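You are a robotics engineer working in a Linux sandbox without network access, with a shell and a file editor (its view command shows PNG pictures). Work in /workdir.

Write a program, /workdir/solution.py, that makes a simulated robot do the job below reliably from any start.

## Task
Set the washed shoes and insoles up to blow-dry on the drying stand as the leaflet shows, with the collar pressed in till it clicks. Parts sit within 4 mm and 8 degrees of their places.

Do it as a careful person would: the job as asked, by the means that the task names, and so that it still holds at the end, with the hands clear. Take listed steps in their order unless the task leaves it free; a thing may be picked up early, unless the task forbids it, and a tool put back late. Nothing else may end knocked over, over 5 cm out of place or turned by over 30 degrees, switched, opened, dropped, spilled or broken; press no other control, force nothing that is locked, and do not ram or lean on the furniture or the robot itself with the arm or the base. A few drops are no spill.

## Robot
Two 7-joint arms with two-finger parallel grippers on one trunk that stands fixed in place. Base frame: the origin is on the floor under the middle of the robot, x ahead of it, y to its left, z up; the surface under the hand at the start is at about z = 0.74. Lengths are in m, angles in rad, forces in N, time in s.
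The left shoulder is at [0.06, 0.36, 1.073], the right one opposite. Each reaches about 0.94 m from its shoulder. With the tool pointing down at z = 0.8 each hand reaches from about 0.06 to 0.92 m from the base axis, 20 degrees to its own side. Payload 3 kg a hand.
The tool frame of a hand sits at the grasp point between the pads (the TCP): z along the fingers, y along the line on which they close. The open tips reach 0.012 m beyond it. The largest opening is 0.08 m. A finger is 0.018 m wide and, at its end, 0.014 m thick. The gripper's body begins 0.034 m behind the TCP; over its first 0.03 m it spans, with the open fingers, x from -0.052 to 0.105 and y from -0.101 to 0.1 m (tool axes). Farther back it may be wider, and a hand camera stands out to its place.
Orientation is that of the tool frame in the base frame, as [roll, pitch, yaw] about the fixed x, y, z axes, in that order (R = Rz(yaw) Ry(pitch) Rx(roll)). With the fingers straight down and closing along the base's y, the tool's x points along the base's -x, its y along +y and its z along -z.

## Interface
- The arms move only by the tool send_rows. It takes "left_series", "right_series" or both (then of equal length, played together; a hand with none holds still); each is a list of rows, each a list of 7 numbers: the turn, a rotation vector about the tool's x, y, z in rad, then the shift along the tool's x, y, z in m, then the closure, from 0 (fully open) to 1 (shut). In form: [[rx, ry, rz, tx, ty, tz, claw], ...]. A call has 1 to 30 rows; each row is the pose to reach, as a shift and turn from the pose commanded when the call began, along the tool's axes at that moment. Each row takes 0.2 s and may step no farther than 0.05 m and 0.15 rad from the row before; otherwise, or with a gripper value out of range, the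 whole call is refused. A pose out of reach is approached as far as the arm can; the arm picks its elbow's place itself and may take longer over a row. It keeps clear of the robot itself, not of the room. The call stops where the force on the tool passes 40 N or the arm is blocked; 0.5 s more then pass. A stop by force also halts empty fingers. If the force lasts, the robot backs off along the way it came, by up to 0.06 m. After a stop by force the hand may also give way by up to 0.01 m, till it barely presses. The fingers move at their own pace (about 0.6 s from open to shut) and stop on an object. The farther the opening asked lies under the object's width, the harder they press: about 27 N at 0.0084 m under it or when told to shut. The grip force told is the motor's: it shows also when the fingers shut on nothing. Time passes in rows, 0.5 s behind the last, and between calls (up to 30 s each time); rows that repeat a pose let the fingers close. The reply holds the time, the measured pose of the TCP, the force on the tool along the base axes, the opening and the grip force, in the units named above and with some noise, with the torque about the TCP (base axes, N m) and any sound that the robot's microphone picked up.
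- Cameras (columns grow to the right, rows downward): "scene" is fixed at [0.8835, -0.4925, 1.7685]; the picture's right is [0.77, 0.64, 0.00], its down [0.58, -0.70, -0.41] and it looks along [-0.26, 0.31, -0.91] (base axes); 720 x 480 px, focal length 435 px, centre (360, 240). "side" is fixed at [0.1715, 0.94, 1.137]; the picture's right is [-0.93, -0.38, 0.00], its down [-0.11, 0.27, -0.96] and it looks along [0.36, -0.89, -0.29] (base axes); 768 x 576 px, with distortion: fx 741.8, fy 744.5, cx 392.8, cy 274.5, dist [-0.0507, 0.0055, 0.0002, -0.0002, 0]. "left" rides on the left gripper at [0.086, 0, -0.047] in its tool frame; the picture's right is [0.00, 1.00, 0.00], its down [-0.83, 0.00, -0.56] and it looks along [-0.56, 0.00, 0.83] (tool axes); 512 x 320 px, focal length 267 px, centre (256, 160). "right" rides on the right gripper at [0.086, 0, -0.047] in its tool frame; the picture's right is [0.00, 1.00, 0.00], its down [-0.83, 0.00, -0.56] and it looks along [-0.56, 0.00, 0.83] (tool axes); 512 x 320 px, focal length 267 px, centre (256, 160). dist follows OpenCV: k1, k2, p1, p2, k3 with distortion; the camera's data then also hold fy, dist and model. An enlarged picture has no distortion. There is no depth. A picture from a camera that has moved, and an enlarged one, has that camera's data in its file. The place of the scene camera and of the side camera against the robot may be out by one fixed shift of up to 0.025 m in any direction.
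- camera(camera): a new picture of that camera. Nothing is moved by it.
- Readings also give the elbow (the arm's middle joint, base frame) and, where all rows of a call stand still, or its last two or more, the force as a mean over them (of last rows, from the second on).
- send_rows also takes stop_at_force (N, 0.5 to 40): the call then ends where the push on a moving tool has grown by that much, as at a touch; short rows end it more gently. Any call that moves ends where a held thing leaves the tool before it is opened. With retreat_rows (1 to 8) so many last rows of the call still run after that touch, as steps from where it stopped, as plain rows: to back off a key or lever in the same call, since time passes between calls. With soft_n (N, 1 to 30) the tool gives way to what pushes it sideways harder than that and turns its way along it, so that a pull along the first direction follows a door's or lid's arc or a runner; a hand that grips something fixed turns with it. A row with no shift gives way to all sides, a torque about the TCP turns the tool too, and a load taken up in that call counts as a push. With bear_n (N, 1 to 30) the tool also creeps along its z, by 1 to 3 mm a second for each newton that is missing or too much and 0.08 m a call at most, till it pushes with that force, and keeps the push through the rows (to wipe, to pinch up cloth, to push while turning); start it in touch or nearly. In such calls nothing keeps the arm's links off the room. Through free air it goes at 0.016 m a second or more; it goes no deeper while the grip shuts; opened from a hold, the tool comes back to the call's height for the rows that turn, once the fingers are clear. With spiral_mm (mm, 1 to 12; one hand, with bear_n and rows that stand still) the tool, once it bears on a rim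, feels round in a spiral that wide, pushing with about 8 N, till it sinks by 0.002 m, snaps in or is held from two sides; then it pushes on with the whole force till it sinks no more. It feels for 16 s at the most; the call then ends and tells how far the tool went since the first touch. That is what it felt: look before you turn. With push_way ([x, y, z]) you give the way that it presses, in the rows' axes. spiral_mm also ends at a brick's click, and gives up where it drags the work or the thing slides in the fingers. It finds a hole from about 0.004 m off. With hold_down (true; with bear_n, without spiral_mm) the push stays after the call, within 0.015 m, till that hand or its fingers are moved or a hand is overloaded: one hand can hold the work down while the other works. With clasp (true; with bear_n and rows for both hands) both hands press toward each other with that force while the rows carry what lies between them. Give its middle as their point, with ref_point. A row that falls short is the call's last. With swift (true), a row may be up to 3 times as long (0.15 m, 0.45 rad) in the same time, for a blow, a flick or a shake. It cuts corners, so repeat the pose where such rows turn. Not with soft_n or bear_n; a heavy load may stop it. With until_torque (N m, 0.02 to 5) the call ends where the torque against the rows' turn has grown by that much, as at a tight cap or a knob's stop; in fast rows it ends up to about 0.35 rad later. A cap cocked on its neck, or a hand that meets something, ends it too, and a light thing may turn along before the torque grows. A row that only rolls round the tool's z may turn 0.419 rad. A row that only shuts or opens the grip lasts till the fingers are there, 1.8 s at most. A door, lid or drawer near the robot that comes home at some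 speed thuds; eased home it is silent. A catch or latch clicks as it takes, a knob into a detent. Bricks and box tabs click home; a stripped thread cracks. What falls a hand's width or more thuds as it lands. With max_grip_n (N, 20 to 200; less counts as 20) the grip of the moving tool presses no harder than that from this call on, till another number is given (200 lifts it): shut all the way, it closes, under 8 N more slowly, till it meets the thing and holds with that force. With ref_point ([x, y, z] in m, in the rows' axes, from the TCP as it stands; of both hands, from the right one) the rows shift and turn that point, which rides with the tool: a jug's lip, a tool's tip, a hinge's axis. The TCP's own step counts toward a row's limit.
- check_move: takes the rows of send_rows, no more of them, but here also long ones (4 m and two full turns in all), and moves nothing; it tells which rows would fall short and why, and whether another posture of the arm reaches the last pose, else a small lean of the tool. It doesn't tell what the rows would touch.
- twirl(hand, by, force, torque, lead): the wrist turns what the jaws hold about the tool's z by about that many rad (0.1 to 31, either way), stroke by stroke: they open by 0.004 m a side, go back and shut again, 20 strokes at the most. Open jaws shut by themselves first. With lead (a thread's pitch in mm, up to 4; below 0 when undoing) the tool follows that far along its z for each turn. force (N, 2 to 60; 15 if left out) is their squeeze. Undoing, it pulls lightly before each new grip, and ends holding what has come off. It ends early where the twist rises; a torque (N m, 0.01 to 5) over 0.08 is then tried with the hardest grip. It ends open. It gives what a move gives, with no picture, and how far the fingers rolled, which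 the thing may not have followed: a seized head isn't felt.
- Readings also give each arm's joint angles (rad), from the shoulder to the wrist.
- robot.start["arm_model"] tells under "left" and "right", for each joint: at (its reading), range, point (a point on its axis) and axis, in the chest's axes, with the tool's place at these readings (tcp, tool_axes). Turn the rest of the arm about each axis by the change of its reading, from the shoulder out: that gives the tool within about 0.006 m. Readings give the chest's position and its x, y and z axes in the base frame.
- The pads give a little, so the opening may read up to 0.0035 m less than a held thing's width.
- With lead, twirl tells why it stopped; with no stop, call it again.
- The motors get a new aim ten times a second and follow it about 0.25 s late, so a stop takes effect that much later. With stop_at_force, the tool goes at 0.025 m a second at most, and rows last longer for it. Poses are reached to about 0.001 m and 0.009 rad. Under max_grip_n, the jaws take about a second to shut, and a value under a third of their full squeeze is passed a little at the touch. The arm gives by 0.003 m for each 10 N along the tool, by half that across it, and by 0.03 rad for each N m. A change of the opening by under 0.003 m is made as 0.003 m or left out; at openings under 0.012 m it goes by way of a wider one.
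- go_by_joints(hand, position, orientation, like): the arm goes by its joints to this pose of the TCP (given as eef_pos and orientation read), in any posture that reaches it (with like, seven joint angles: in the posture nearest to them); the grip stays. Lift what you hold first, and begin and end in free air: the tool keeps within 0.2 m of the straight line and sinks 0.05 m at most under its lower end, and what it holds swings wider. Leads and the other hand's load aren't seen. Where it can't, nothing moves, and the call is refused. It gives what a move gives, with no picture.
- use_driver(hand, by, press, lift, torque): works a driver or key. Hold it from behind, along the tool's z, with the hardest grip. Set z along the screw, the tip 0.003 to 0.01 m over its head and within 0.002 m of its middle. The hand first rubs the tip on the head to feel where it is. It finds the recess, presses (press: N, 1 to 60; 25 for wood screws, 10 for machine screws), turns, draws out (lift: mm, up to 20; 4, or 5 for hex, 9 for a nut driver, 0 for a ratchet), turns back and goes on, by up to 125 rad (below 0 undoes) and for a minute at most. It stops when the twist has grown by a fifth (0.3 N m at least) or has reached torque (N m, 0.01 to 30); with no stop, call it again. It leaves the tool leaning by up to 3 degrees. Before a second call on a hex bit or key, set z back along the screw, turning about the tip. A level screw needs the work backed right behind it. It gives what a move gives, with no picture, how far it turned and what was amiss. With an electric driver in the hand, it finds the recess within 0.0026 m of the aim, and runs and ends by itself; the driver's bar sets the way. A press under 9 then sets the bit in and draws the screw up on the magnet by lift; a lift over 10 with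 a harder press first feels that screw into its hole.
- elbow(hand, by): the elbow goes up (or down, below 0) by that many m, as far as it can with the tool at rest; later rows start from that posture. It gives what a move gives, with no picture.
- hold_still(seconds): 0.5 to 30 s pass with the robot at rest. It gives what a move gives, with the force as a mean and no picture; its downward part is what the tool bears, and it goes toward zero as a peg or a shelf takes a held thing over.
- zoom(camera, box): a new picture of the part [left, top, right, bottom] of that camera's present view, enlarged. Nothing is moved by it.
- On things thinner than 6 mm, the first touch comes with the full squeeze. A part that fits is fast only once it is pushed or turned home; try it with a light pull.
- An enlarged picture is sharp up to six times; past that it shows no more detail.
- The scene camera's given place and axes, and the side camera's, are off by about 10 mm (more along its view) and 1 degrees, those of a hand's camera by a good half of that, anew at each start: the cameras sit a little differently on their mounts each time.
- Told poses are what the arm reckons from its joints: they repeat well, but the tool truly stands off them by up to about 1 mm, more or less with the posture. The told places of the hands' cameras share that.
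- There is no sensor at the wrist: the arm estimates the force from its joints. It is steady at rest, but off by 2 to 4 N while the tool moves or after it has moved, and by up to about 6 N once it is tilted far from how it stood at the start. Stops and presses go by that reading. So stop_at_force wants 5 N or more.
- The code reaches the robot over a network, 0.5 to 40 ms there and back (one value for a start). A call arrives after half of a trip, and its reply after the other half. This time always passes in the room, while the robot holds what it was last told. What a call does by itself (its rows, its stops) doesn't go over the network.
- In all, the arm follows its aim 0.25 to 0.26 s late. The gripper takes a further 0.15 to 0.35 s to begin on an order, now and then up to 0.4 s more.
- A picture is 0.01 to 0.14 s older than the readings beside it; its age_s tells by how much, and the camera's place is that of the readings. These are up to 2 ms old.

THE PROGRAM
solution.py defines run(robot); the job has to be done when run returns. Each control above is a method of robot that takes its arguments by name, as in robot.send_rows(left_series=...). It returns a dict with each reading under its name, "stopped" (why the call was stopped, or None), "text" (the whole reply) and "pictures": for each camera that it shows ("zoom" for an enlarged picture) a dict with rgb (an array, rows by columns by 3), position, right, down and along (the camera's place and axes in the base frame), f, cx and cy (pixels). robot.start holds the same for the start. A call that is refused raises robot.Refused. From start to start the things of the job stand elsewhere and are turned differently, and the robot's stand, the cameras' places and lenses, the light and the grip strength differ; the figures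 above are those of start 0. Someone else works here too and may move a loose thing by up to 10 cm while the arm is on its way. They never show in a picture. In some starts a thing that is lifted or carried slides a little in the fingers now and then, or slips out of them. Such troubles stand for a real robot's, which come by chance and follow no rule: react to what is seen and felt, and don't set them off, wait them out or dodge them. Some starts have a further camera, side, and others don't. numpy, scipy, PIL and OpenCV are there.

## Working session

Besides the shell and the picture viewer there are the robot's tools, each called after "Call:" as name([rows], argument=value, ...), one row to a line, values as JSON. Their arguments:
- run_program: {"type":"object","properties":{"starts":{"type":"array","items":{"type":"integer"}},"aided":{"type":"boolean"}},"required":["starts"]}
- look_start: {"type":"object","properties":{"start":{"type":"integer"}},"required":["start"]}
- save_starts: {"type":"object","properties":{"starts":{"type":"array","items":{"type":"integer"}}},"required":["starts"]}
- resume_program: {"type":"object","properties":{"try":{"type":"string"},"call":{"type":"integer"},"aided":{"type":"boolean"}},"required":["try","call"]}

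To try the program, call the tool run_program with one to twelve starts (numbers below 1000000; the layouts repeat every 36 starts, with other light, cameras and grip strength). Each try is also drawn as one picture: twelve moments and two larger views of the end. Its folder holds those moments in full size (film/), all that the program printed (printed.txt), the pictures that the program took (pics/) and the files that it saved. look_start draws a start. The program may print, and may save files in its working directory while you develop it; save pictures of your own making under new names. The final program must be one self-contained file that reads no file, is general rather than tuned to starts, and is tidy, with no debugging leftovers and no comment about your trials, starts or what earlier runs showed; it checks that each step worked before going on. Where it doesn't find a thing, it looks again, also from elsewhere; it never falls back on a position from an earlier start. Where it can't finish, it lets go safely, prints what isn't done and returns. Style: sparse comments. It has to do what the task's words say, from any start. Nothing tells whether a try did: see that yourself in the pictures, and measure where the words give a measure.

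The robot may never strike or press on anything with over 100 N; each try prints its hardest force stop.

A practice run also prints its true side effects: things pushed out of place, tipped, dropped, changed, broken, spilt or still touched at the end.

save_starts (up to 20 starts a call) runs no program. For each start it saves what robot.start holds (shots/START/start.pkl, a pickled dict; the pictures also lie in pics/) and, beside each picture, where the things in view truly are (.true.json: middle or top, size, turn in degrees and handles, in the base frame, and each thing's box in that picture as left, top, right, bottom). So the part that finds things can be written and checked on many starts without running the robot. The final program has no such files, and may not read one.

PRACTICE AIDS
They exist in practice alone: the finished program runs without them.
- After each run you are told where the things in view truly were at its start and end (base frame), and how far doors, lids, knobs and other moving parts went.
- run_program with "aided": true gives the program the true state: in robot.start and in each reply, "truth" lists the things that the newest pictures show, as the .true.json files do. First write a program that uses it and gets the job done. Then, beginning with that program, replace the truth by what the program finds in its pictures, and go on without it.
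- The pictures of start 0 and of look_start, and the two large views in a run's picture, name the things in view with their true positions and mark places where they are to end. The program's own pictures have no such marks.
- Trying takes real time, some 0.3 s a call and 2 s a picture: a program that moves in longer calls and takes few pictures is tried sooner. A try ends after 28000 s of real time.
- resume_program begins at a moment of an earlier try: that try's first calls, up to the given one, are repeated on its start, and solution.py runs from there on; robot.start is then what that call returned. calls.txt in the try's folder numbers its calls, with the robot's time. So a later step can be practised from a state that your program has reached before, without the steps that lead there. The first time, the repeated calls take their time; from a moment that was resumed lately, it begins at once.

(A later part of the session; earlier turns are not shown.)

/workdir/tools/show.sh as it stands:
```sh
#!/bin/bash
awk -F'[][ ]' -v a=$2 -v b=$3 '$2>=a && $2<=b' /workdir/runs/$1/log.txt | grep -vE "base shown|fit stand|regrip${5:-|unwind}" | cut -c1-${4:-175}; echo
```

View /workdir/runs/079_start255/film.png

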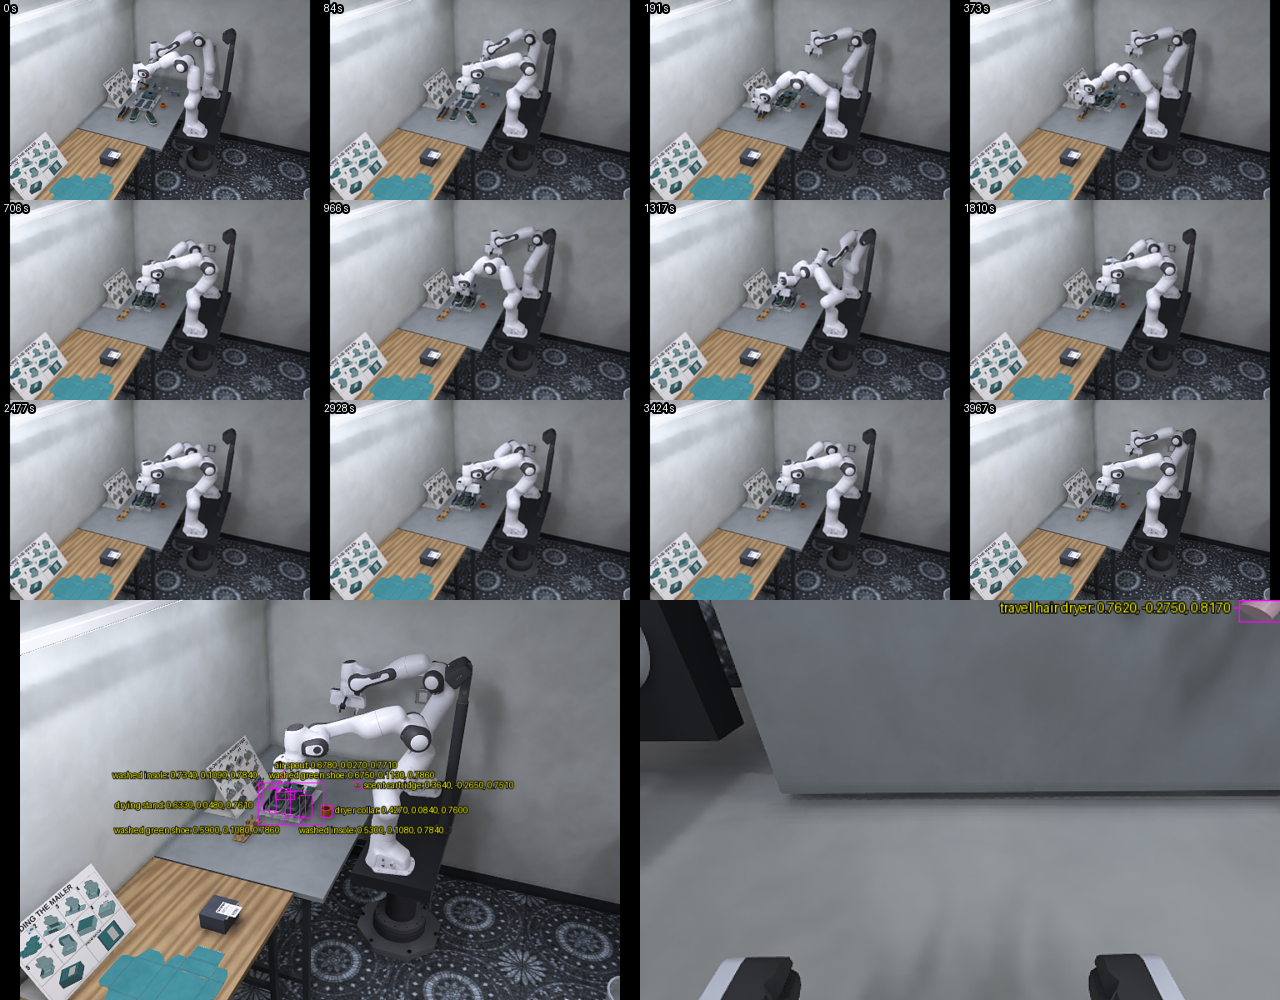

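```bash
cd /workdir && ls && wc -l src/* && tools/show.sh 079_start255 440 545 220
```

```text
bak
base.py
build.sh
exp1.py
pics
py
runs
shots
solution.py
src
start0
tmp
tools
   302 src/a_geometry.py
   213 src/b_arm.py
   173 src/c_vision.py
   171 src/d_things.py
   228 src/e_find.py
   339 src/f_plan.py
   932 src/g_job.py
   163 src/z_dev.py
  2521 total
[441 561s]   rows {'bear_n': 9, 'soft_n': 5} F [-3.   2.8  9.2] gap 0.0191 STOP  []
[441 561s] bear: left -0.2 off [-0.7 -0.1  0.  -0.1  0.2 -0.1]
[442 563s]   rows {'bear_n': 10} F [-3.   2.8  9.2] gap 0.0191 STOP  []
[442 563s] put: left -0.2
[443 565s]   open right 31.1 -> gap 31.1 F [-0.3  1.9 -0.5] q [ 0.53  0.62  0.05  1.9  -0.05  0.63 -0.72]
[446 568s]  fit joiner 1 q 0.95 [586.  -14.2  18.   -0.    0.   76.5] moved 0.2 0.0
[446 568s] placed [  0.    0.2  -0.   -0.    0.  165. ] [0.2 0. ] 
[446 568s] plan spout 12.2 1 Stop
[446 568s] TAKE right spout grasp [  17.    0.   47.    0.    0. -180.] opening 40 tool [ 403.7 -191.3   47.    -0.    -0.  -177.7]
[452 576s]  fit spout 1 q 0.82 [ 386.8 -192.1    0.    -0.     0.     2.4] moved 0.1 0.2
[454 577s]  fit spout 1 q 0.84 [ 386.6 -191.9    0.    -0.    -0.     2.5] moved 0.2 0.1
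[460 586s]   open right 0 -> gap 20.5 F [-1.8  2.6 -1.7] q [ 0.43  0.24  0.02  2.75 -0.02  0.16 -2.72]
[461 586s]  grip spout q 0.80 delta [ 0.7 -0.1 -0.6  0.2  0.6 -0. ]
[461 586s] PUT [672.8  25.7  56.    0.   -0.  -88.5] tool [673.2   8.7 103.3  -0.    0.   91.5] F [-1.8  2.6 -1.7]
[467 592s] ADOPT
[473 604s] across spout 0.45 [-7.7 -0.  -7.  -0.  -0.5 -0. ] 
[479 611s] ADOPT
[480 611s] across spout 0.43 [ 2.2  0.   6.  -0.  -0.6 -0. ] 
[486 624s]   rows {'stop_at_force': 7} F [ 0.1  2.3 -2. ] gap 0.0196 STOP stopped in row 5 (right hand): FORCE []
[486 624s] touch: left 8.8
[487 624s] ADOPT
[488 624s] across spout 0.4 [-6.4 -0.  14.9 -0.   9.6  0. ] 
[489 630s]   rows {'bear_n': 9, 'soft_n': 5} F [-2.8 -1.4  8.3] gap 0.0196 STOP  []
[489 630s] bear: left 8.6 off [ 0.3 -1.2 -0.2  0.  11.7 -0.3]
[492 630s] across spout 0.43 [-4.5  0.  13.9 -0.  -0.8 -0. ] 
[494 637s]   rows {'stop_at_force': 7} F [ 0.4  0.6 -3.1] gap 0.0196 STOP stopped in row 2 (right hand): FORCE []
[494 637s] touch: left -0.2
[495 640s]   rows {'bear_n': 10} F [-4.6 -4.8  8.2] gap 0.0198 STOP  []
[495 640s] put: left -6.0
[496 642s]   open right 31.8 -> gap 31.7 F [ 0.4  2.  -1.7] q [ 0.33  0.7   0.17  1.61  0.45  0.78 -1.53]
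[500 644s]  fit spout 2 q 0.50 [673.1  24.9  52.8  -0.   -5.3 -89.3] moved 0.9 1.5
[500 644s] MISHAP the spout is not where it was
[515 670s]  fit shoe 3 q 0.54 [670.4 118.7  12.    0.   -0.  -89.9] moved 2.6 0.6
[515 670s]  fit shoe 3 q 0.74 [673.5 126.   12.    0.   -0.  -88.8] moved 3.8 1.0
[515 670s]  fit shoe 3 q 0.82 [674.2 126.2  12.    0.   -0.  -87.9] moved 3.2 1.9
[515 670s]  fit shoe 3 q 0.81 [584.5 114.7  12.    0.   -0.  -89.2] moved 0.7 0.6
[515 670s]  fit insole 3 q 0.84 [728.2 117.4  12.   -5.1  -0.  -88.6] moved 0.6 0.3
[515 670s]  fit insole 3 q 0.89 [524.6 111.7  12.    3.   -0.  -88.7] moved 1.1 0.2
[515 670s] find spout 1.08 [655.6  16.5  -0.    0.   -0.  147. ]
[528 697s] find spout 1.02 [ 659.6   36.6    0.    -0.     0.  -138.9]
[540 720s]  fit shoe 3 q 0.83 [673.8 125.8  12.    0.   -0.  -87.5] moved 0.3 0.4
[540 720s]  fit shoe 3 q 0.82 [584.2 114.3  12.    0.   -0.  -89. ] moved 0.3 0.3
[540 720s]  fit insole 3 q 0.82 [728.3 117.4  12.   -4.5  -0.  -88.3] moved 0.5 0.7
[540 720s]  fit collar 2 q 0.95 [ 426.3   84.8    0.     0.     0.  -154.7] moved 0.5 0.0
[540 720s]  fit joiner 3 q 0.89 [673.6 -11.9  18.    0.   -0.  -88.7] moved 0.2 0.0
[540 720s]  fit joiner 3 q 0.96 [585.4 -14.2  18.    0.   -0.  -88.7] moved 0.2 0.0
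[540 720s]  fit insole 3 q 0.92 [524.8 110.9  12.    3.3  -0.  -88.5] moved 0.6 0.4
[540 720s]  fit spout 2 q 0.47 [ 661.5   38.5    0.    -0.     0.  -133.4] moved 2.6 5.4
[540 720s]  fit spout 2 q 0.54 [ 662.8   31.6   -0.    -0.     0.  -147.2] moved 0.7 1.7
[540 720s]  fit spout 2 q 0.60 [ 659.5   27.7   -0.    -0.     0.  -145.6] moved 0.8 1.6
[540 720s] plan shoe 21.7 1 Stop
```

```bash
cd /workdir && cat src/g_job.py
```

```text
# ---------------------------------------------------------------- knowing where things are

ALLOWED = (4, 8)
ROUGHLY = (7, 14)
NEAR = (14, 25)
LEANS = np.array([shift(z=5) @ turn(x=lean) @ shift(z=-5) for lean in (-5, 0, 5)])
FINGERTIPS = np.array([spin @ turn(y=tilt) @ shift(-10 * (tilt > 0), 0, 12) @ DOWN @ turn(z=flip)
                       for spin in SPINS[::2] for tilt in (0, 25, 45) for flip in (0, 90, 180, 270)])
ASKEW = np.array([shift(z=rise) @ spin @ turn(y=12) @ inv(spin) for rise in (6, 13, 20) for spin in SPINS[::3]])
NUDGES = np.array([(0, 0), (0, 5), (0, -5), (5, 0), (-5, 0), (7, 7), (7, -7), (-7, 7), (-7, -7)])


class Scene:
    """The arms, the things on the table and the ways to keep track of them.

    built_in holds the seats of the parts that later ones cover; they are known by the stand's place.
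    lost holds the things that were last forgotten, as a hint where to look for them.
    hunches holds the sightings that fell a little short, with their scores.
    """

    def __init__(self, robot):
        self.sounds = []
        self.arms = {side: Arm(robot, side, self.sounds) for side in SIDES}
        self.table, self.things, self.built_in = Table(), [], {}
        self.setbacks, self.aim, self.lost, self.hunches = [], None, [], []
        for side, arm in self.arms.items():
            arm.partner = self.arms[other_side(side)]

    def all(self, kind):
        return [thing for thing in self.things if thing.kind is kind]

    def others(self, *things):
        return [other for other in self.things if other not in things]

    def held(self):
        return [arm.held for arm in self.arms.values() if arm.held]

    def missing(self):
        return [kind for kind in KINDS if len(self.all(kind)) < kind.count]

    def forget(self, thing):
        self.things.remove(thing)
        self.lost = [thing, *self.lost[:3]]

    def headroom(self):
        """The height up to which there may be things that aren't known."""
        return max(({LEAFLET: 265, DRYER: 190}.get(kind, 80) for kind in self.missing()), default=0)

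    def room(self, *without):
        return Room(self.others(*without), self.table, self.headroom(), self.setbacks)

    def present(self, *without):
        """The room with the arms where they are now."""
        hands = {side: (arm.T, arm.gap) for side, arm in self.arms.items()}
        return Room(self.others(*without), self.table, self.headroom(), self.setbacks, hands)

    @property
    def stand(self):
        return self.all(STAND)[0]

    def sitter(self, seat, leeway):
        """The thing that rests within the leeway (mm, degrees) of the seat, if any."""
        home = self.stand.T @ seat.local @ seat.sag
        for thing in self.others(*self.held()):
            if thing.kind is seat.kind and np.less(seat.kind.misfit(thing.T, home), leeway).all():
                return thing

    def go(self, arm, T):
        """Takes the hand to T in stretches, shorter ones near the wall, and sets the elbow right between them."""
        arm.untangle()
        room = self.present(arm.held)
        poses = room.route(arm, T)
        while True:
            elbows = posture(arm.side, np.array([arm.T, *poses[:10]]))[2]
            stretch = int(np.clip((elbows[:, 1].min() - self.table.right - 110) / 18, 3, 10))
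            if abs(arm.joints[2]) > 0.035 * stretch and room.gap(arm.side, arm.T, arm.gap, arm.load) > 16:
                arm.assume(arm.T)
            if not poses:
                return
            stretch = 3 if abs(arm.joints[2]) > 0.5 else stretch
            arm.follow(poses[:stretch])
            poses = poses[stretch:]

    def go_look(self, arm, T):
        """Takes an empty hand as far towards a viewpoint as it gets."""
        arm.opening = WIDE
        try:
            self.go(arm, T)
        except Slip:
            raise
        except Mishap as mishap:
            log('LOOK', mishap)
            self.setbacks.append((arm.side, T))
            self.back_off(arm)

    def back_off(self, arm):
        """Draws an empty hand gently out of whatever it is in."""
        if not arm.held and self.present().gap(arm.side, arm.T, WIDE) < 12:
            back = arm.T @ shift(z=-50)
            arm.play(between(arm.T, back if back[2, 3] > arm.T[2, 3] else shift(z=20) @ back, 12, 6), stop_at_force=15)

    def park(self, arm):
        if apart(arm.T, PARK[arm.side])[0] > 20:
            self.go(arm, PARK[arm.side])

    def use(self, side):
        self.park(self.arms[side].partner)
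        return self.arms[side]

    def views(self, side, spots, distance, headings=(None,)):
        """Pictures of those spots that the hand can get a look at."""
        arm, views = self.use(side), []
        for spot, heading in itertools.product(spots, headings):
            T = self.room().viewpoint(side, np.array(spot, float), distance, heading)[1]
            if T is not None:
                self.go_look(arm, T)
                views.append(arm.picture())
        return views

    def overview(self, side, offset=0):
        sign = 1 if side == 'left' else -1
        spots = [(x + offset, sign * (y + offset), 0) for x, y in ((470, 130), (820, 130), (820, 400), (470, 400))]
        return self.views(side, spots, 430)

    def glances(self, spot, distance=300):
        """Pictures of the spot from three sides, by the empty hand that gets there best."""
        options = []
        for side in SIDES:
            cost, T = self.room().viewpoint(side, spot, distance)
            if T is not None and not self.arms[side].held:
                options.append((cost + length(T[:3, 3] - self.arms[side].T[:3, 3]) / 300, side, heading_of(T @ DOWN)))
        if not options:
            return []
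        _, side, yaw = min(options)
        return self.views(side, [spot], distance, yaw + np.array([-65, 0, 65]))

    def survey(self):
        """Measures the table, finds the things and sets the hands' cameras right."""
        views, arms = [], list(self.arms.values())
        for arm in arms:
            own = self.overview(arm.side)
            arm.white = white_of(own)
            locate_fingers(arm, own)
            if arm.side == 'left':
                self.table.measure(own)
            views += own
        self.find(views, (LEAFLET, STAND))
        if self.all(STAND):
            calibrate(arms, [self.stand], views, (8, 6, 4, 3, 2))
        self.find(views)
        self.seek(views, False, (LEAFLET, STAND, DRYER))
        for side, headings in (('right', (-50, 20, 90)), ('left', (-90, -20, 50))):
            views += self.views(side, [self.stand.middle], 330, headings)
        calibrate(arms, [self.stand], views, (6, 4, 3))
        for arm in arms:
            locate_fingers(arm, views)
        calibrate(arms, self.things, views, (6, 4, 2.5, 1.5, 1.5))
        self.find(views)
        for thing in self.all(SPOUT) + self.all(JOINER):
            kind, clues = thing.kind, Clues(views, self.others(thing), self.table)
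            own, *reverse = (clues.refine(Thing(kind, thing.T @ T))[0] for T in (np.eye(4), *kind.reversals))
            log('ends', round(own, 2), np.round(reverse, 2))
            if own < kind.needs + 0.08 or any(own < score + 0.18 for score in reverse):
                self.inspect(thing)
        self.seek(views, False)

    def sightings(self, clues, kind, fallen):
        """The best guesses at one more thing of the kind, with their scores."""
        found = [clues.search(kind)] if fallen or kind is not INSOLE else []
        for rack in self.all(RACK) if kind is INSOLE else ():
            found += clues.racked(rack, [y for y in (-20, 20) if all(
                length(apply(rack.T, (0, y, 41)) - insole.middle) > 15 for insole in self.all(INSOLE))])
        if kind is DRYER:
            found.append(clues.search(kind, rests=[IN_HOLDER.local @ IN_HOLDER.sag]))
            found += [clues.choose(kind, holder.T @ IN_HOLDER.local @ SPINS) for holder in self.all(HOLDER)]
        if kind is HOLDER:
            found += [clues.choose(kind, shift(*dryer.T[:2, 3]) @ SPINS) for dryer in self.all(DRYER)]
        found += [clues.refine(Thing(kind, t.T), t.spread is LOOSE) for t in self.lost if t.kind is kind]
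        if fallen and kind.candidates:
            if self.all(STAND):
                seats = np.array([self.stand.T @ seat.local @ seat.sag for seat in SEATS if seat.kind is kind])
                found += [clues.refine(Thing(kind, T @ alike)) for T in seats for alike in kind.alike]
                for score, thing in (clues.refine(Thing(kind, T @ askew), True) for T in seats for askew in ASKEW):
                    found.append((max(score, kind.needs * (score > 0.8)), thing))
            score, thing = clues.search(kind, True)
            found.append((score - 0.15, thing))
        return found

    def find(self, views, kinds=KINDS, fallen=False):
        """Adds the missing things that the views show, and tries again if the new ones may have hidden others."""
        clues, count = Clues(views, self.others(*self.held()), self.table), len(self.things)
        for kind in kinds:
            misses = 0
            while kind in self.missing() and misses < 2:
                score, thing = max(self.sightings(clues, kind, fallen), key=first, default=(0, None))
                log('find', kind.name, round(score, 2), thing and six(thing.T))
                if score < kind.needs:
                    misses += 1
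                    self.hunches += [(score, thing)] * int(score > kind.needs - 0.3)
                else:
                    self.things.append(thing)
                    clues.add(thing)
        if len(self.things) > count and set(kinds) & set(self.missing()):
            self.find(views, kinds, fallen)

    def follow_hunches(self, kinds, fallen):
        """Takes a close look at up to three spots where something that is missing seemed to be."""
        spots = []
        for _, thing in sorted(self.hunches, key=first, reverse=True):
            if thing.kind in set(kinds) & set(self.missing()) and len(spots) < 3:
                if all(length(thing.middle - spot) > 60 for spot in spots):
                    spots.append(thing.middle)
                    log('HUNCH', thing.kind.name, thing.middle.round())
                    self.find(self.glances(thing.middle, 150 + thing.mesh.radius), [thing.kind], fallen)
        self.hunches = []

    def seek(self, views, fallen=True, kinds=KINDS):
        """Looks over the whole table, and again from other places, as long as one of these kinds is missing."""
        for offset in (-40, 50, 0, None):
            self.follow_hunches(kinds, fallen)
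            wanted = [kind for kind in self.missing() if kind in kinds]
            if not wanted:
                return
            if offset is None:
                raise Stuck(f'the {wanted[0].name} cannot be found')
            for side in SIDES:
                if not self.arms[side].held:
                    views = views[-10:] + self.overview(side, offset)
            self.find(views, fallen=fallen or not offset)

    def track(self, thing, views, spread=None):
        """Fits the thing anew, with whatever is seated on it, and returns the share of its outline that is found."""
        riders = {self.sitter(seat, NEAR) for seat in SEATS} - {None} if thing.kind is STAND else ()
        before, level, others = thing.T, thing.level, self.others(thing)
        if spread is None:
            spread = SLIDING if thing.spread is LOOSE and len(views) < 2 else thing.spread
        starts = [before, *level @ LEANS] if thing.on_edge else before @ thing.kind.alike
        found = best_fit(thing, views, others, starts, spread)
        if found < 0.88 and spread[1] and not thing.on_edge:
            starts = [shift(*level[:2, :2] @ nudge) @ thing.T for nudge in NUDGES]
            found = best_fit(thing, views, others, starts, spread, enough=0.88)
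        tell_ends(thing, views, others)
        for rider in riders:
            rider.T = thing.T @ inv(before) @ rider.T
        return found

    def update(self, views):
        """Corrects the things that the views show well and forgets those that are gone.

        Only its handle tells how the dryer is turned.
        """
        def shows(view, thing):
            points = apply(inv(thing.T), view.outline(thing, self.others(thing))[0])
            return (length(view.T[:3, 3] - thing.middle) < 520
                    and view.project(apply(thing.T, thing.kind.marks[0]))[1].mean() > 0.6
                    and len(points[points[:, 0] > 70] if thing.kind is DRYER else points) > 25)

        for thing in self.others(*self.held(), *self.all(LEAFLET), *self.built_in):
            good = [view for view in views if shows(view, thing)]
            if len(good) > 1 and self.track(thing, good) < 0.42:
                self.forget(thing)

    def inspect(self, thing):
        """Finds the thing anew in close pictures."""
        views = self.glances(thing.middle, 150 + thing.mesh.radius)
        self.forget(thing)
        self.find(views, [thing.kind], True)

    def review(self, spot):
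        """Takes a fresh look around the spot and finds whatever is no longer where it was."""
        if not self.missing():
            self.built_in = {thing: seat for thing, seat in self.built_in.items() if self.sitter(COVERS[seat], NEAR)}
        views = self.glances(spot)
        self.update(views)
        if self.missing():
            known = list(self.things)
            self.find(views, fallen=True)
            self.seek(views)
            for thing in self.others(*known):
                self.inspect(thing)
            for thing, seat in self.built_in.items() if self.all(STAND) else ():
                thing.T = self.stand.T @ seat.local


# ---------------------------------------------------------------- the job

def slides(tool, grip, drops, tilts, sides):
    """Poses to which a held thing may have slid and turned between the pads, the likeliest first."""
    down = -tool[2, :3] * (1, 0, 1)
    aside = np.cross(down, (0, 1, 0))
    tries = itertools.product((0, 7, 14, 21, -7, 29)[:drops], (0, -9, 9, -18, 18, -28, 28, -38, 38)[:tilts],
                              (0, -9, 9)[:sides])
    return [tool @ shift(*(drop * down + x * aside)) @ turn(y=tilt) @ inv(grip)
            for drop, tilt, x in sorted(tries, key=np.linalg.norm)]


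class Placing:
    """One attempt to carry the held thing to where and to leave it there.

    short is how far that pose lies above the seat, depth how far the thing is then sunk in, and slack how far from
    that pose it counts as arrived.
    watched tells whether the other hand has a view from the side; it is None until that hand is called.
    """

    def __init__(self, job, arm, stop, where):
        self.job, self.arm, self.thing, self.seat, self.base = job, arm, arm.held, stop.seat, stop.base
        self.local, self.watched = inv(self.frame) @ where, None
        self.short = max(self.local[2, 3] - stop.seat.local[2, 3], 0) if stop.seat else 0
< truncated lines 311-637 >
...others(arm.held)
        found = best_fit(thing, [view], others, starts, spread, arm.T, 0.9)
        if thing.kind is DRYER and found < 0.9:
            found = best_fit(thing, [view], others, thing.T @ DRYER.alike, spread, arm.T)
        grip, thing.T = inv(thing.T) @ arm.T, arm.T @ inv(arm.grip)
        return found, grip

    def check_grip(self, arm):
        """Measures how the held thing sits in the fingers and returns the share of its outline that is found.

        After the first time only a clear slide counts.
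        """
        thing = arm.held
        if thing.kind is DRYER and arm.grasp.close:
            arm.unsure = True
            return 1
        view, edge_on = arm.picture(thing), thing.kind is INSOLE and arm.grasp.width < 6
        if arm.seen is None or edge_on:
            spread = (0, 1, 0, 0, 0, 0) if edge_on else (2, 1, 2, 0.01, 0.06, 0.01)
            found, arm.grip = self.fit_held(arm, view, [arm.T @ inv(arm.grip)], spread)
            arm.seen = arm.grip
        else:
            thing.T = arm.T @ inv(arm.seen)
            found = fit(thing, [view], self.others(thing), (1,), np.zeros(6), arm.T)
            better, seen = self.fit_held(arm, view, slides(arm.T, arm.seen, 4, 5, 1), (2, 1, 2, 0.04, 0.06, 0.02))
            log('regrip', round(found, 2), round(better, 2), six(inv(seen) @ arm.seen))
            if better > found + 0.07 and (arm.unsure or np.greater(apart(inv(seen), inv(arm.seen)), (2, 3)).any()):
                found, arm.grip, arm.seen = better, arm.grip @ inv(arm.seen) @ seen, seen
                log('ADOPT')
            arm.unsure |= found < 0.6 or max(apart(arm.seen, arm.grasp.T)) > 7 or abs(arm.gap - arm.width) > 2
        thing.T = arm.T @ inv(arm.grip)
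        return found

    def call_helper(self, arm):
        """Brings the other hand to where it sees the held thing from the side; False if that fails."""
        helper, thing, room = arm.partner, arm.held, self.present()
        rim = apply(inv(arm.grip), thing.mesh.hull[::len(thing.mesh.hull) // 40 + 1])

        def rate(T):
            eye = apply(inv(arm.T) @ T, CAMERA[:3, 3])
            hidden = hand_mesh(round(arm.gap)).hides(eye, rim).mean()
            crowded = max(110 - room.to_other_arm(helper.side, T, WIDE, bulk(helper.side, T)), 0)
            return 40 * hidden + 30 * (1 - abs(unit(eye)[1])) ** 2 + (crowded / 25) ** 2

        T = room.viewpoint(helper.side, thing.middle - 15 * UP, 340, slopes=(20, 32, 44), rate=rate)[1]
        if T is not None:
            self.go_look(helper, T)
        return T is not None and apart(helper.T, T)[0] < 80

    def look_across(self, arm, view):
        """Measures with the other hand's camera how the held thing has slid and turned between the pads."""
        found, grip = self.fit_held(arm, view, slides(arm.T, arm.grip, 6, 9, 3), (9, 1, 9, 0, 0.2, 0))
        grip = grip @ shift(y=(inv(grip) @ arm.grip)[1, 3])
        log('across', arm.held.kind.name, round(found, 2), six(inv(grip) @ arm.grip), truth_of(arm.held))
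        arm.strange = found < 0.5
        if found > 0.6 and max(apart(inv(grip), inv(arm.grip))) > 1.2:
            arm.grip = arm.seen = grip
            arm.held.T = arm.T @ inv(grip)

    def hand_over(self, giver, where, twin, grasp):
        """Brings the held thing to where the other hand can take it with that grasp, and passes it on."""
        thing, taker = giver.held, giver.partner
        self.aim = giver.side, where
        self.lift(giver)
        self.go(giver, where)
        self.check_grip(giver)
        self.aim, taker.opening = (taker.side, thing.T @ twin @ grasp.T), grasp.opening
        self.go(taker, thing.T @ twin @ grasp.T @ shift(z=-STANDOFF))
        self.check_grip(giver)
        if giver.unsure:
            self.look_across(giver, taker.picture(thing, 35))
        self.grip(taker, thing, thing.T @ twin @ grasp.T, grasp)
        giver.held = None
        giver.open(giver.grasp.opening)
        giver.line(giver.T @ shift(z=-STANDOFF), 12)
        self.park(giver)

    def lift(self, arm):
        if arm.held.mesh.lowest(arm.held.T) < 70:
            arm.line(shift(z=35) @ arm.T, 8)

    def put(self, arm, stop, where, opening):
        if stop.seat in SEATS:
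            self.tries[stop.seat] += 1
        placing = Placing(self, arm, stop, where)
        placing.carry()
        placing.release(opening)

    def carry(self, thing, source, stop, side, g):
        """Works on one carry of a plan; False if it has to be planned anew, as it does after a handover."""
        passing, taking = isinstance(source, Handover), (source, side, g)
        if passing:
            pick, meeting, twin = source.choice(side, g)
            taking = source.source, 1 - side, pick
        arm = self.use(SIDES[taking[1]])
        if not arm.held:
            where, opening = taking[0].choice(*taking[1:])
            if not self.take(arm, thing, where, stop.holds[taking[2]], opening):
                return False
        if passing:
            self.hand_over(arm, meeting, twin, stop.holds[g])
        else:
            self.put(arm, stop, *stop.choice(side, g))
        return not passing

    def idle(self, thing):
        """Whether this is a part that is neither seated nor in the rack."""
        seated = any(self.sitter(seat, NEAR) is thing for seat in SEATS)
        return bool(thing.kind.candidates) and not (seated or thing.on_edge)

    def loose(self, thing):
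        return self.idle(thing) and not (thing.kind is DRYER and thing.T[2, 2] > 0.9)

    def move_aside(self, thing):
        """Lays the thing down on a free spot some way off, as it lies if it is loose; False if there is no way."""
        kind, room = thing.kind, self.room(thing)
        levels = [shift(*-apply(T, thing.mesh.centre)[:2], -thing.mesh.lowest(T)) @ T
                  for T in ([thing.T] if self.loose(thing) else kind.rests)]
        poses = np.array([shift(*spot) @ spin @ level for spot in self.free_spots(thing, room) for spin in SPINS
                          for level in levels if length(spot - thing.middle[:2]) > 110])
        for _ in range(5 if len(poses) else 0):
            cost, carries = self.plan(thing, Stop(kind, poses, abs(poses[:, 1, 3]) / 30))
            log('ASIDE', kind.name, thing.middle.round(), round(cost, 1), len(carries))
            if cost > 90:
                break
            if self.carry(thing, *carries[0]) and len(carries) == 1:
                return True
        return False

    def make_room(self, thing, goal):
        """Moves aside the thing, a loose part next to it or one that is in the arm's way; False if none can be."""
        cloud = apply(thing.T, thing.mesh.cloud[::5])
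        gaps = {t: cdist(cloud, apply(t.T, t.mesh.cloud[::5])).min() for t in self.things if self.idle(t)}
        for other in sorted(gaps, key=gaps.get):
            if gaps[other] < 45 and self.loose(other) or self.plan(thing, goal, other)[1]:
                if self.move_aside(other):
                    return True
        return False

    def drags(self, thing):
        """The clear ways to move a thing towards open space with the shut fingers, the best first.

        Each gives the hand, its pose, the shift, and whether it bears on the top rather than pushes from behind.
        """
        whole, room, cloud = self.room(), self.room(thing), apply(thing.T, thing.mesh.cloud)
        top = cloud[(cloud[:, 2] - 0.4 * length((cloud - thing.middle)[:, :2])).argmax()]
        points = cloud[cloud[:, 2] > cloud[:, 2].min() + 3][::3] + UP

        def promise(way):
            gaps = np.array([room.distances(points + share * way, 45) for share in (0, 0.1, 0.25, 0.5, 0.75, 1)])
            blocked = (gaps < 3).mean(1)
            reach = min(length((top + way - shoulder)[:2]) for shoulder in SHOULDER.values())
            return gaps[-1].mean() - 250 * (blocked.max() - blocked[0]) - abs(reach - 560) / 6 + RANDOM.normal()

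        def clear(room, side, poses):
            return all(np.isfinite(strain(side, T)) and room.gap(side, T, 0) > 2.5 for T in poses)

        ways = np.array([far * spin[:3, 0] for spin in SPINS for far in (45, 90, 135)])
        scores = np.array([promise(way) for way in ways])
        ways = [ways[k] for k in np.argsort(-scores)[:10] if scores[k] > scores.max() - 12]
        for on_top, way in itertools.product((False, True) if top[2] > 12 else (True,), ways):
            behind = thing.middle + unit(way) * (dot(cloud - thing.middle, unit(way)).min() - 25)
            poses = shift(*(top + 7 * UP if on_top else (*behind[:2], max(top[2] - 25, 7)))) @ FINGERTIPS
            costs = np.array([strain(side, poses) + room.doubt(side, poses) + 6 * poses[:, 2, 2] for side in SIDES])
            for hand, k in sorted(np.argwhere(np.isfinite(costs)).tolist(), key=lambda at: costs[tuple(at)]):
                down = [shift(z=z) @ poses[k] for z in (0, 15, 30, 50)]
                along = [shift(*share * way) @ down[0] for share in (0.25, 0.5, 0.75, 1)] + [shift(*way) @ down[-1]]
                if clear(whole, SIDES[hand], down) and clear(room, SIDES[hand], along):
                    yield SIDES[hand], poses[k], way, on_top

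    def drag(self, thing):
        for side, T, way, on_top in itertools.islice(self.drags(thing), 1):
            arm = self.use(side)
            log('DRAG', side, thing.middle.round(), way.round(), on_top, six(T @ DOWN))
            self.aim, arm.opening = (side, T), 0
            self.go(arm, shift(z=50) @ T)
            if arm.feel(shift(z=-15 * on_top) @ T, 6) == on_top:
                T = shift(z=-2 * on_top) @ arm.T
                arm.play([T, T, *between(T, shift(*way) @ T, 5, 3)], stop_at_force=18)
                log('  dragged', (arm.T - T)[:3, 3], arm.force, arm.gap)
                thing.T = shift(*(arm.T - T)[:2, 3]) @ thing.T
            arm.line(shift(z=50) @ arm.T)

    def bring(self, seats):
        """Takes one step towards filling one of the seats."""
        kind = seats[0].kind
        for arm in self.arms.values():
            if arm.held and arm.held.kind is not kind:
                self.give_up(arm)
        for seat, cover in COVERS.items():
            if cover.kind is kind and self.sitter(seat, ROUGHLY):
                self.built_in[self.sitter(seat, ROUGHLY)] = seat
        settled = [self.sitter(seat, ROUGHLY) for seat in SEATS if seat.kind is kind and seat not in seats]
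        things = self.held() or [thing for thing in self.all(kind) if thing not in settled]
        things.sort(key=lambda thing: abs(thing.middle[1]))
        seat = max(seats, key=lambda seat: (self.stand.T @ seat.local)[0, 3])
        for thing in list(things):
            spot = apply(inv(self.stand.T), thing.middle)
            if (abs(spot[:2]) < (170, 115)).all():
                things, seat = [thing], min(seats, key=lambda seat: length(seat.local[:3, 3] - spot))
        cost, carries, thing = min([(*self.plan(thing, self.goal(seat)), thing) for thing in things], key=first)
        log('plan', kind.name, round(cost, 1), len(carries), carries and type(carries[0][0]).__name__)
        if cost > 50 and self.sitter(seat, 1.5 * seat.leeway if carries else ROUGHLY):
            self.tries[seat] += 4
            return
        strange = self.failures > 1 and any(arm.held and arm.strange for arm in self.arms.values())
        if strange or not carries or self.failures % 5 == 4:
            for arm in self.arms.values():
                if arm.held:
                    self.give_up(arm)
            if (carries or not self.make_room(thing, self.goal(seat))) and self.loose(thing):
                self.drag(thing)
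            raise Mishap(f'there is no way to bring the {kind.name} to its place', thing)
        self.carry(thing, *carries[0])

    def recover(self, mishap):
        """Backs away and takes stock."""
        thing = mishap.thing
        if self.aim and not isinstance(mishap, Slip):
            self.setbacks.append(self.aim)
        spot = (thing.middle if thing else self.aim[1][:3, 3]) * (1, 1, 0)
        for arm in self.arms.values():
            self.back_off(arm)
            arm.unsure = True
        if thing in self.others(*self.held()):
            self.forget(thing)
        if self.missing() or not self.held() or isinstance(mishap, Jam):
            self.review(spot)

    def work(self):
        self.survey()
        trouble, shaken, checked = None, False, False
        for _ in range(120):
            try:
                if trouble or self.missing():
                    mishap, trouble, shaken = trouble or Mishap('something is missing'), None, True
                    self.recover(mishap)
                elif shaken and not self.held():
                    shaken = False
                    self.review(self.stand.middle)
                elif self.next_seats():
                    checked = False
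                    self.bring(self.next_seats())
                    self.failures = 0
                elif not checked:
                    self.review(self.all(DRYER)[0].middle)
                    self.review(self.stand.middle)
                    checked = True
                else:
                    return
            except Mishap as mishap:
                log('MISHAP', mishap)
                trouble, self.failures = mishap, self.failures + 1
                if self.failures > 16:
                    raise Stuck(str(mishap)) from mishap

    def set_down(self, arm):
        """Lowers the held thing as it is, on a free spot if there is one, and lets go."""
        thing = arm.held
        for spot in self.free_spots(thing, self.room(thing)):
            with contextlib.suppress(Mishap):
                if arm.held:
                    self.lift(arm)
                    self.go(arm, shift(*(spot - thing.middle[:2]), 60 - thing.mesh.lowest(thing.T)) @ arm.T)
                break
        for _ in range(4):
            if not arm.held or arm.feel(shift(z=-100) @ arm.T, 7):
                break
        arm.held = None
        arm.open(arm.gap + 14)
        self.back_off(arm)

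    def give_up(self, arm):
        thing = arm.held
        self.set_down(arm)
        raise Mishap(f'the {thing.kind.name} had to be set down', thing)

    def finish(self):
        """Gets the hands empty and clear, and tells what isn't done."""
        for arm in sorted(self.arms.values(), key=lambda arm: arm.T[2, 3]):
            with contextlib.suppress(Mishap, arm.robot.Refused):
                if arm.held:
                    self.set_down(arm)
                self.park(arm)
        undone = [seat.kind.name for seat in SEATS
                  if not (self.all(STAND) and self.sitter(seat, ALLOWED) and (self.clicked or seat.kind is not COLLAR))]
        print('Not in place: ' + ', '.join(undone) if undone else 'All parts are in place.')


def run(robot):
    job = Job(robot)
    try:
        job.work()
    except (Mishap, Stuck, robot.Refused) as reason:
        print(f'Cannot go on: {reason}')
    job.finish()
```

```bash
cd /workdir && cat src/d_things.py && cat tmp/m.py
```

```text
# ---------------------------------------------------------------- the things and how to hold them

class Grasp:
    """A spare grasp serves to pick up what has fallen over, but not to seat it; a close one crowds the camera."""

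    def __init__(self, T, width, play, cost, spare=False):
        self.T, self.width, self.cost, self.spare = T, width, cost, spare
        self.opening, self.close = min(width + 2 * play, WIDE), False


def grasps(point, width, play, pitches=(0,), rolls=(0,), yaws=(0,), frame=np.eye(4), cost=0, per=(15, 15)):
    """Grasps from above in the frame, closing along its y, with the camera on either side."""
    return [Grasp(shift(*point) @ frame @ turn(z=yaw) @ turn(x=roll) @ turn(y=pitch) @ DOWN @ turn(z=flip), width, play,
                  cost + (pitch / per[0]) ** 2 + (roll / per[1]) ** 2)
            for yaw, roll, pitch, flip in itertools.product(yaws, rolls, pitches, (0, 180))]


def around(point, width, frame=np.eye(4), backs=(0,), pitches=range(0, 360, 15), yaws=(0,), cost=3):
    """Spare grasps from all round the closing line, with the pads drawn back by these amounts."""
    return [Grasp(g.T @ shift(z=-back), width, 9, cost + back / 3, True)
            for g in grasps(point, width, 9, pitches, yaws=yaws, frame=frame) for back in backs]


class Kind:
    """cue is the colour that gives a thing away, and needs the least score of a sighting."""

    def __init__(self, name, count, mesh, cue, needs, candidates=(), spins=1, rests=(np.eye(4),), trust=1):
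        self.name, self.count, self.mesh, self.cue, self.rests, self.trust = name, count, mesh, cue, rests, trust
        self.needs, self.marks, self.alike, self.reversals = needs, mesh.marks(cue), [np.eye(4)], []
        self.round, self.candidates = spins > 4, candidates
        self.twins = np.array([turn(z=360 * k / spins) for k in range(spins)])
        for grasp in candidates:
            grasp.close = length(mesh.cloud - apply(grasp.T, CAMERA[:3, 3])).min() < 38
            grasp.cost += 1.5 * grasp.close

    @functools.cache
    def holds(self, spare=False):
        """The grasps that leave room for the thing itself, with or without the spare ones."""
        return [g for g in self.candidates if g.spare <= spare and self.admits(g.T, g.opening)]

    def admits(self, T, opening):
        return all(hand_gap(apply(inv(T @ shift(z=-back)), self.mesh.cloud), opening) > 1.2 for back in (0, 8, 20))

    def misfit(self, A, B):
        """Distance of the middles (mm) and angle (degrees) between two poses.

        Turns that don't show are left out, and an insole's lean in its slot counts for little.
        """
        angle = min(apart(A, B @ twin)[1] for twin in self.twins)
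        if self.round:
            angle = np.degrees(np.arccos(min(dot(A[:3, 2], B[:3, 2]), 1)))
        offset = apply(inv(B) @ A, self.mesh.centre) - self.mesh.centre
        return length(offset * (1, 0.4 if self is INSOLE else 1, 1)), angle

    def differ(self, A, B):
        distance, angle = self.misfit(A, B)
        return distance > 6 or angle > 12


class Thing:
    def __init__(self, kind, T):
        self.kind, self.mesh, self.T = kind, kind.mesh, T

    @property
    def middle(self):
        return apply(self.T, self.mesh.centre)

    @property
    def level(self):
        """The upright frame at the thing's origin that heads the way its x does."""
        return shift(*self.T[:3, 3]) @ turn(z=heading_of(self.T))

    @property
    def on_edge(self):
        return self.kind is INSOLE and self.T[2, 2] > 0.95

    @property
    def spread(self):
        """How it may be off where it rests."""
        if self.on_edge:
            return np.array([30, 30, 0, 0.15, 0, 0.5])
        if self.kind is DRYER or max(dot(self.T[2, :3], rest[2, :3]) for rest in self.kind.rests) < 0.9999:
            return LOOSE
        return SLIDING * (1, 1, 1, 1, 1, not self.kind.round)


def span(limit, step):
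    return np.arange(-limit, limit + 1, step)


STAND = Kind('stand', 1, stand_mesh(), 't', 0.9)
LEAFLET = Kind('leaflet', 1, leaflet_mesh(), 'c', 0.65, trust=0.02)
RACK = Kind('insole rack', 1, rack_mesh(), 'd', 0.65, spins=2)
HOLDER = Kind('dryer holder', 1, holder_mesh(), 'd', 0.8, spins=4)
SHOE = Kind('shoe', 2, shoe_mesh(), 'g', 0.8,
            grasps((14, 0, 40), 51.5, 10, span(30, 15), span(10, 10), per=(15, 6))
            + around((-35, 0, 16), 66) + around((-50, 0, 18), 36, turn(x=90)), trust=0.2)
INSOLE = Kind('insole', 2, insole_mesh(), 'n', 0.7,
              [g for x, z in ((30, 48), (10, 39), (-15, 34), (-35, 33))
               for rise in (0, 10) for g in grasps((x, 0, z + rise), 4, 8, span(30, 15), cost=(x / 20) ** 2 + rise)]
              + [g for x in (-45, -30) for g in around((x, 0, 20.6), 41.2, turn(x=90), (6, 11.3), (0, 180))]
              + around((-15, 0, 20), 4, backs=(12,), pitches=range(45, 316, 15)) + around((62, 0, 42), 4),
              rests=(shift(z=1.95) @ turn(x=90), shift(z=1.95) @ turn(x=-90)))
JOINER = Kind('joiner', 2, joiner_mesh(), 'k', 0.95,
              grasps((0, 0, 53), 20, 9, span(45, 5), per=(10, 10))
              + [g for z, width in ((53, 20), (31, 29), (9, 20))
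                 for g in around((0, 0, z), width, backs=(0, 6), pitches=range(30, 181, 15))]
              + around((0, 0, 31), 62, turn(x=90), (0, 4), (0,), cost=10), spins=24)
SPOUT = Kind('spout', 2, spout_mesh(), 'b', 0.85,
             grasps((17, 0, 47), 22, 9, span(45, 15), span(40, 10), per=(10, 10))
             + around((37.5, 0, 20), 28, backs=(6,), pitches=span(45, 15), yaws=(-30, 0, 30))
             + around((37.5, 0, 12), 28, turn(z=90), (0, 6)) + around((-40.6, 0, 18), 22, turn(z=90), (0, 6))
             + around((-20, 0, 46), 22, turn(x=90), (0, 6)) + around((-20, 0, 46), 22))
CARTRIDGE = Kind('cartridge', 1, cartridge_mesh(), 'l', 0.95,
                 grasps((0, 0, 22), 5.8, 8, span(20, 10), per=(10, 10))
                 + around((0, 0, 22), 5.8, pitches=span(45, 15))
                 + around((0, 0, 22), 19.6, pitches=span(45, 15), yaws=(90,))
                 + [g for back, pitches in ((10.3, (0,)), (12.8, (-15, 15)), (15.3, (-30, 30)))
                    for g in around((0, 0, 3), 44.2, backs=(back,), pitches=pitches, yaws=range(0, 180, 20))]
                 + around((0, 0, 3), 44.2, backs=(0, 8), pitches=range(60, 301, 20), yaws=range(0, 180, 20)), spins=2)
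COLLAR = Kind('collar', 1, collar_mesh(), 'o', 0.95,
              grasps((0, 0, 30), 56, 9, span(45, 15), per=(10, 10))
              + around((0, 0, 24), 56, backs=(0, 8), pitches=range(45, 181, 15)), spins=24)
DRYER = Kind('dryer', 1, dryer_mesh(), 'p', 0.9,
             grasps((0, 0, 112), 56.4, 10, span(45, 15), span(30, 15), yaws=(-20, 0, 20), per=(15, 8))
             + [g for side in (-1, 1) for rise in (0, -15, -30, -45) for yaw in span(20, 10)
                for g in grasps((0, 0, 65), 51.5, 9, (side * (90 - rise),), frame=turn(z=90 + yaw), per=(90, 90),
                                cost=(yaw / 12) ** 2 + (rise / 20) ** 2)]
             + [g for z, width in ((65, 51.5), (112, 56.4)) for side in (-90, 90) for g in around(
                 (0, 0, z), width, turn(z=90), (7,), side + span(45, 15), span(27, 9))]
             + [g for roll in (-110, -90, -70, 70, 90, 110)
                for g in around((75, 0, 97), 34.5, turn(x=roll, y=-3.75), (0, 6), span(45, 15), cost=12)]
             + around((0, 0, 15), 40, backs=(0, 6), pitches=range(60, 181, 20), yaws=range(0, 360, 30), cost=20),
             rests=(shift(z=19.5) @ turn(84.9, 6.1), shift(z=19.5) @ turn(-84.9, 6.1)))
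CARTRIDGE.alike = [turn(z=yaw) for yaw in range(0, 180, 30)]
DRYER.alike = [turn(z=yaw) for yaw in (0, -6, 6, -12, 12, -20, 20, -30, 30, -42, 42)]
SPOUT.alike = [shift(37.5) @ turn(z=yaw) @ shift(-37.5) for yaw in (0, -10, 10)]
SPOUT.reversals = [shift(-3.1) @ turn(z=180)]
LEAFLET.alike = [shift(x, y) for x in span(20, 20) for y in span(16, 16)]
RACK.alike = [shift(y=y) @ turn(z=yaw) for y in (-4, 0, 4) for yaw in (-3, 0, 3)]
KINDS = (LEAFLET, STAND, HOLDER, RACK, SHOE, INSOLE, SPOUT, CARTRIDGE, COLLAR, DRYER, JOINER)


class Seat:
    """A place for a kind of thing on a base.

    depth is how far the thing sinks in, push how hard it is pressed home and sag how it settles when let go.
    """

    def __init__(self, kind, x, y, z, depth=0, push=0, leeway=(3.4, 7), sag=np.eye(4)):
        self.kind, self.local, self.depth, self.push, self.sag = kind, shift(x, y, z), depth, push, sag
        self.leeway = np.array(leeway)


DROOP = shift(37.5, 0, -8.6) @ turn(y=-4) @ shift(-37.5, 0, 8.6)
LIST = shift(20) @ turn(y=1.8) @ shift(-20)
STEPS = [[Seat(SHOE, -60, y, 12, leeway=(2.3, 2.5)) for y in (-44, 44)],
         [Seat(INSOLE, -60.3, y, 12, 20, leeway=(2.2, 10)) for y in (-102.4, 102.4)],
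         [Seat(JOINER, 68, y, 18, 24, 10) for y in (-44, 44)],
         [Seat(SPOUT, 30.5, y, 56, 24, 10, (2.2, 1.6), DROOP) for y in (-44, 44)],
         [Seat(CARTRIDGE, 132, 0, 18, 24, 6, (3, 5))],
         [Seat(COLLAR, 132, 0, 34, 8, 25)],
         [Seat(DRYER, 132, 0, 46, 28, 8, (3.2, 3), LIST)]]
SEATS = [seat for seats in STEPS for seat in seats]
COVERS = dict(zip(STEPS[2] + STEPS[4], STEPS[3] + STEPS[5]))
IN_HOLDER = Seat(DRYER, 0, 0, 7, 29, sag=LIST)
IN_COLLAR = Seat(DRYER, 132, 0, 46, 28, sag=LIST)
IN_RACK = [Seat(INSOLE, -3, y, 10, 20) for y in (-20, 20)]
SPINS = np.array([turn(z=yaw) for yaw in range(0, 360, 15)])
import sys,glob,cv2,numpy as np,os
run=sys.argv[1]; a,b=int(sys.argv[2]),int(sys.argv[3]); step=int(sys.argv[4]) if len(sys.argv)>4 else 1
fs=[f for f in sorted(glob.glob(f'/workdir/runs/{run}/pics/*.png'),key=lambda f:int(os.path.basename(f).split('_')[0])) if a<=int(os.path.basename(f).split('_')[0])<=b][::step][:20]
ims=[]
for f in fs:
    im=cv2.convertScaleAbs(cv2.resize(cv2.imread(f),(384,240)),alpha=1.3); cv2.putText(im,os.path.basename(f)[:-4],(5,20),0,0.6,(0,0,255),2); ims.append(im)
while len(ims)%4: ims.append(0*ims[0])
cv2.imwrite('/workdir/tmp/h1.png',np.vstack([np.hstack(ims[k:k+4]) for k in range(0,len(ims),4)]))
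```

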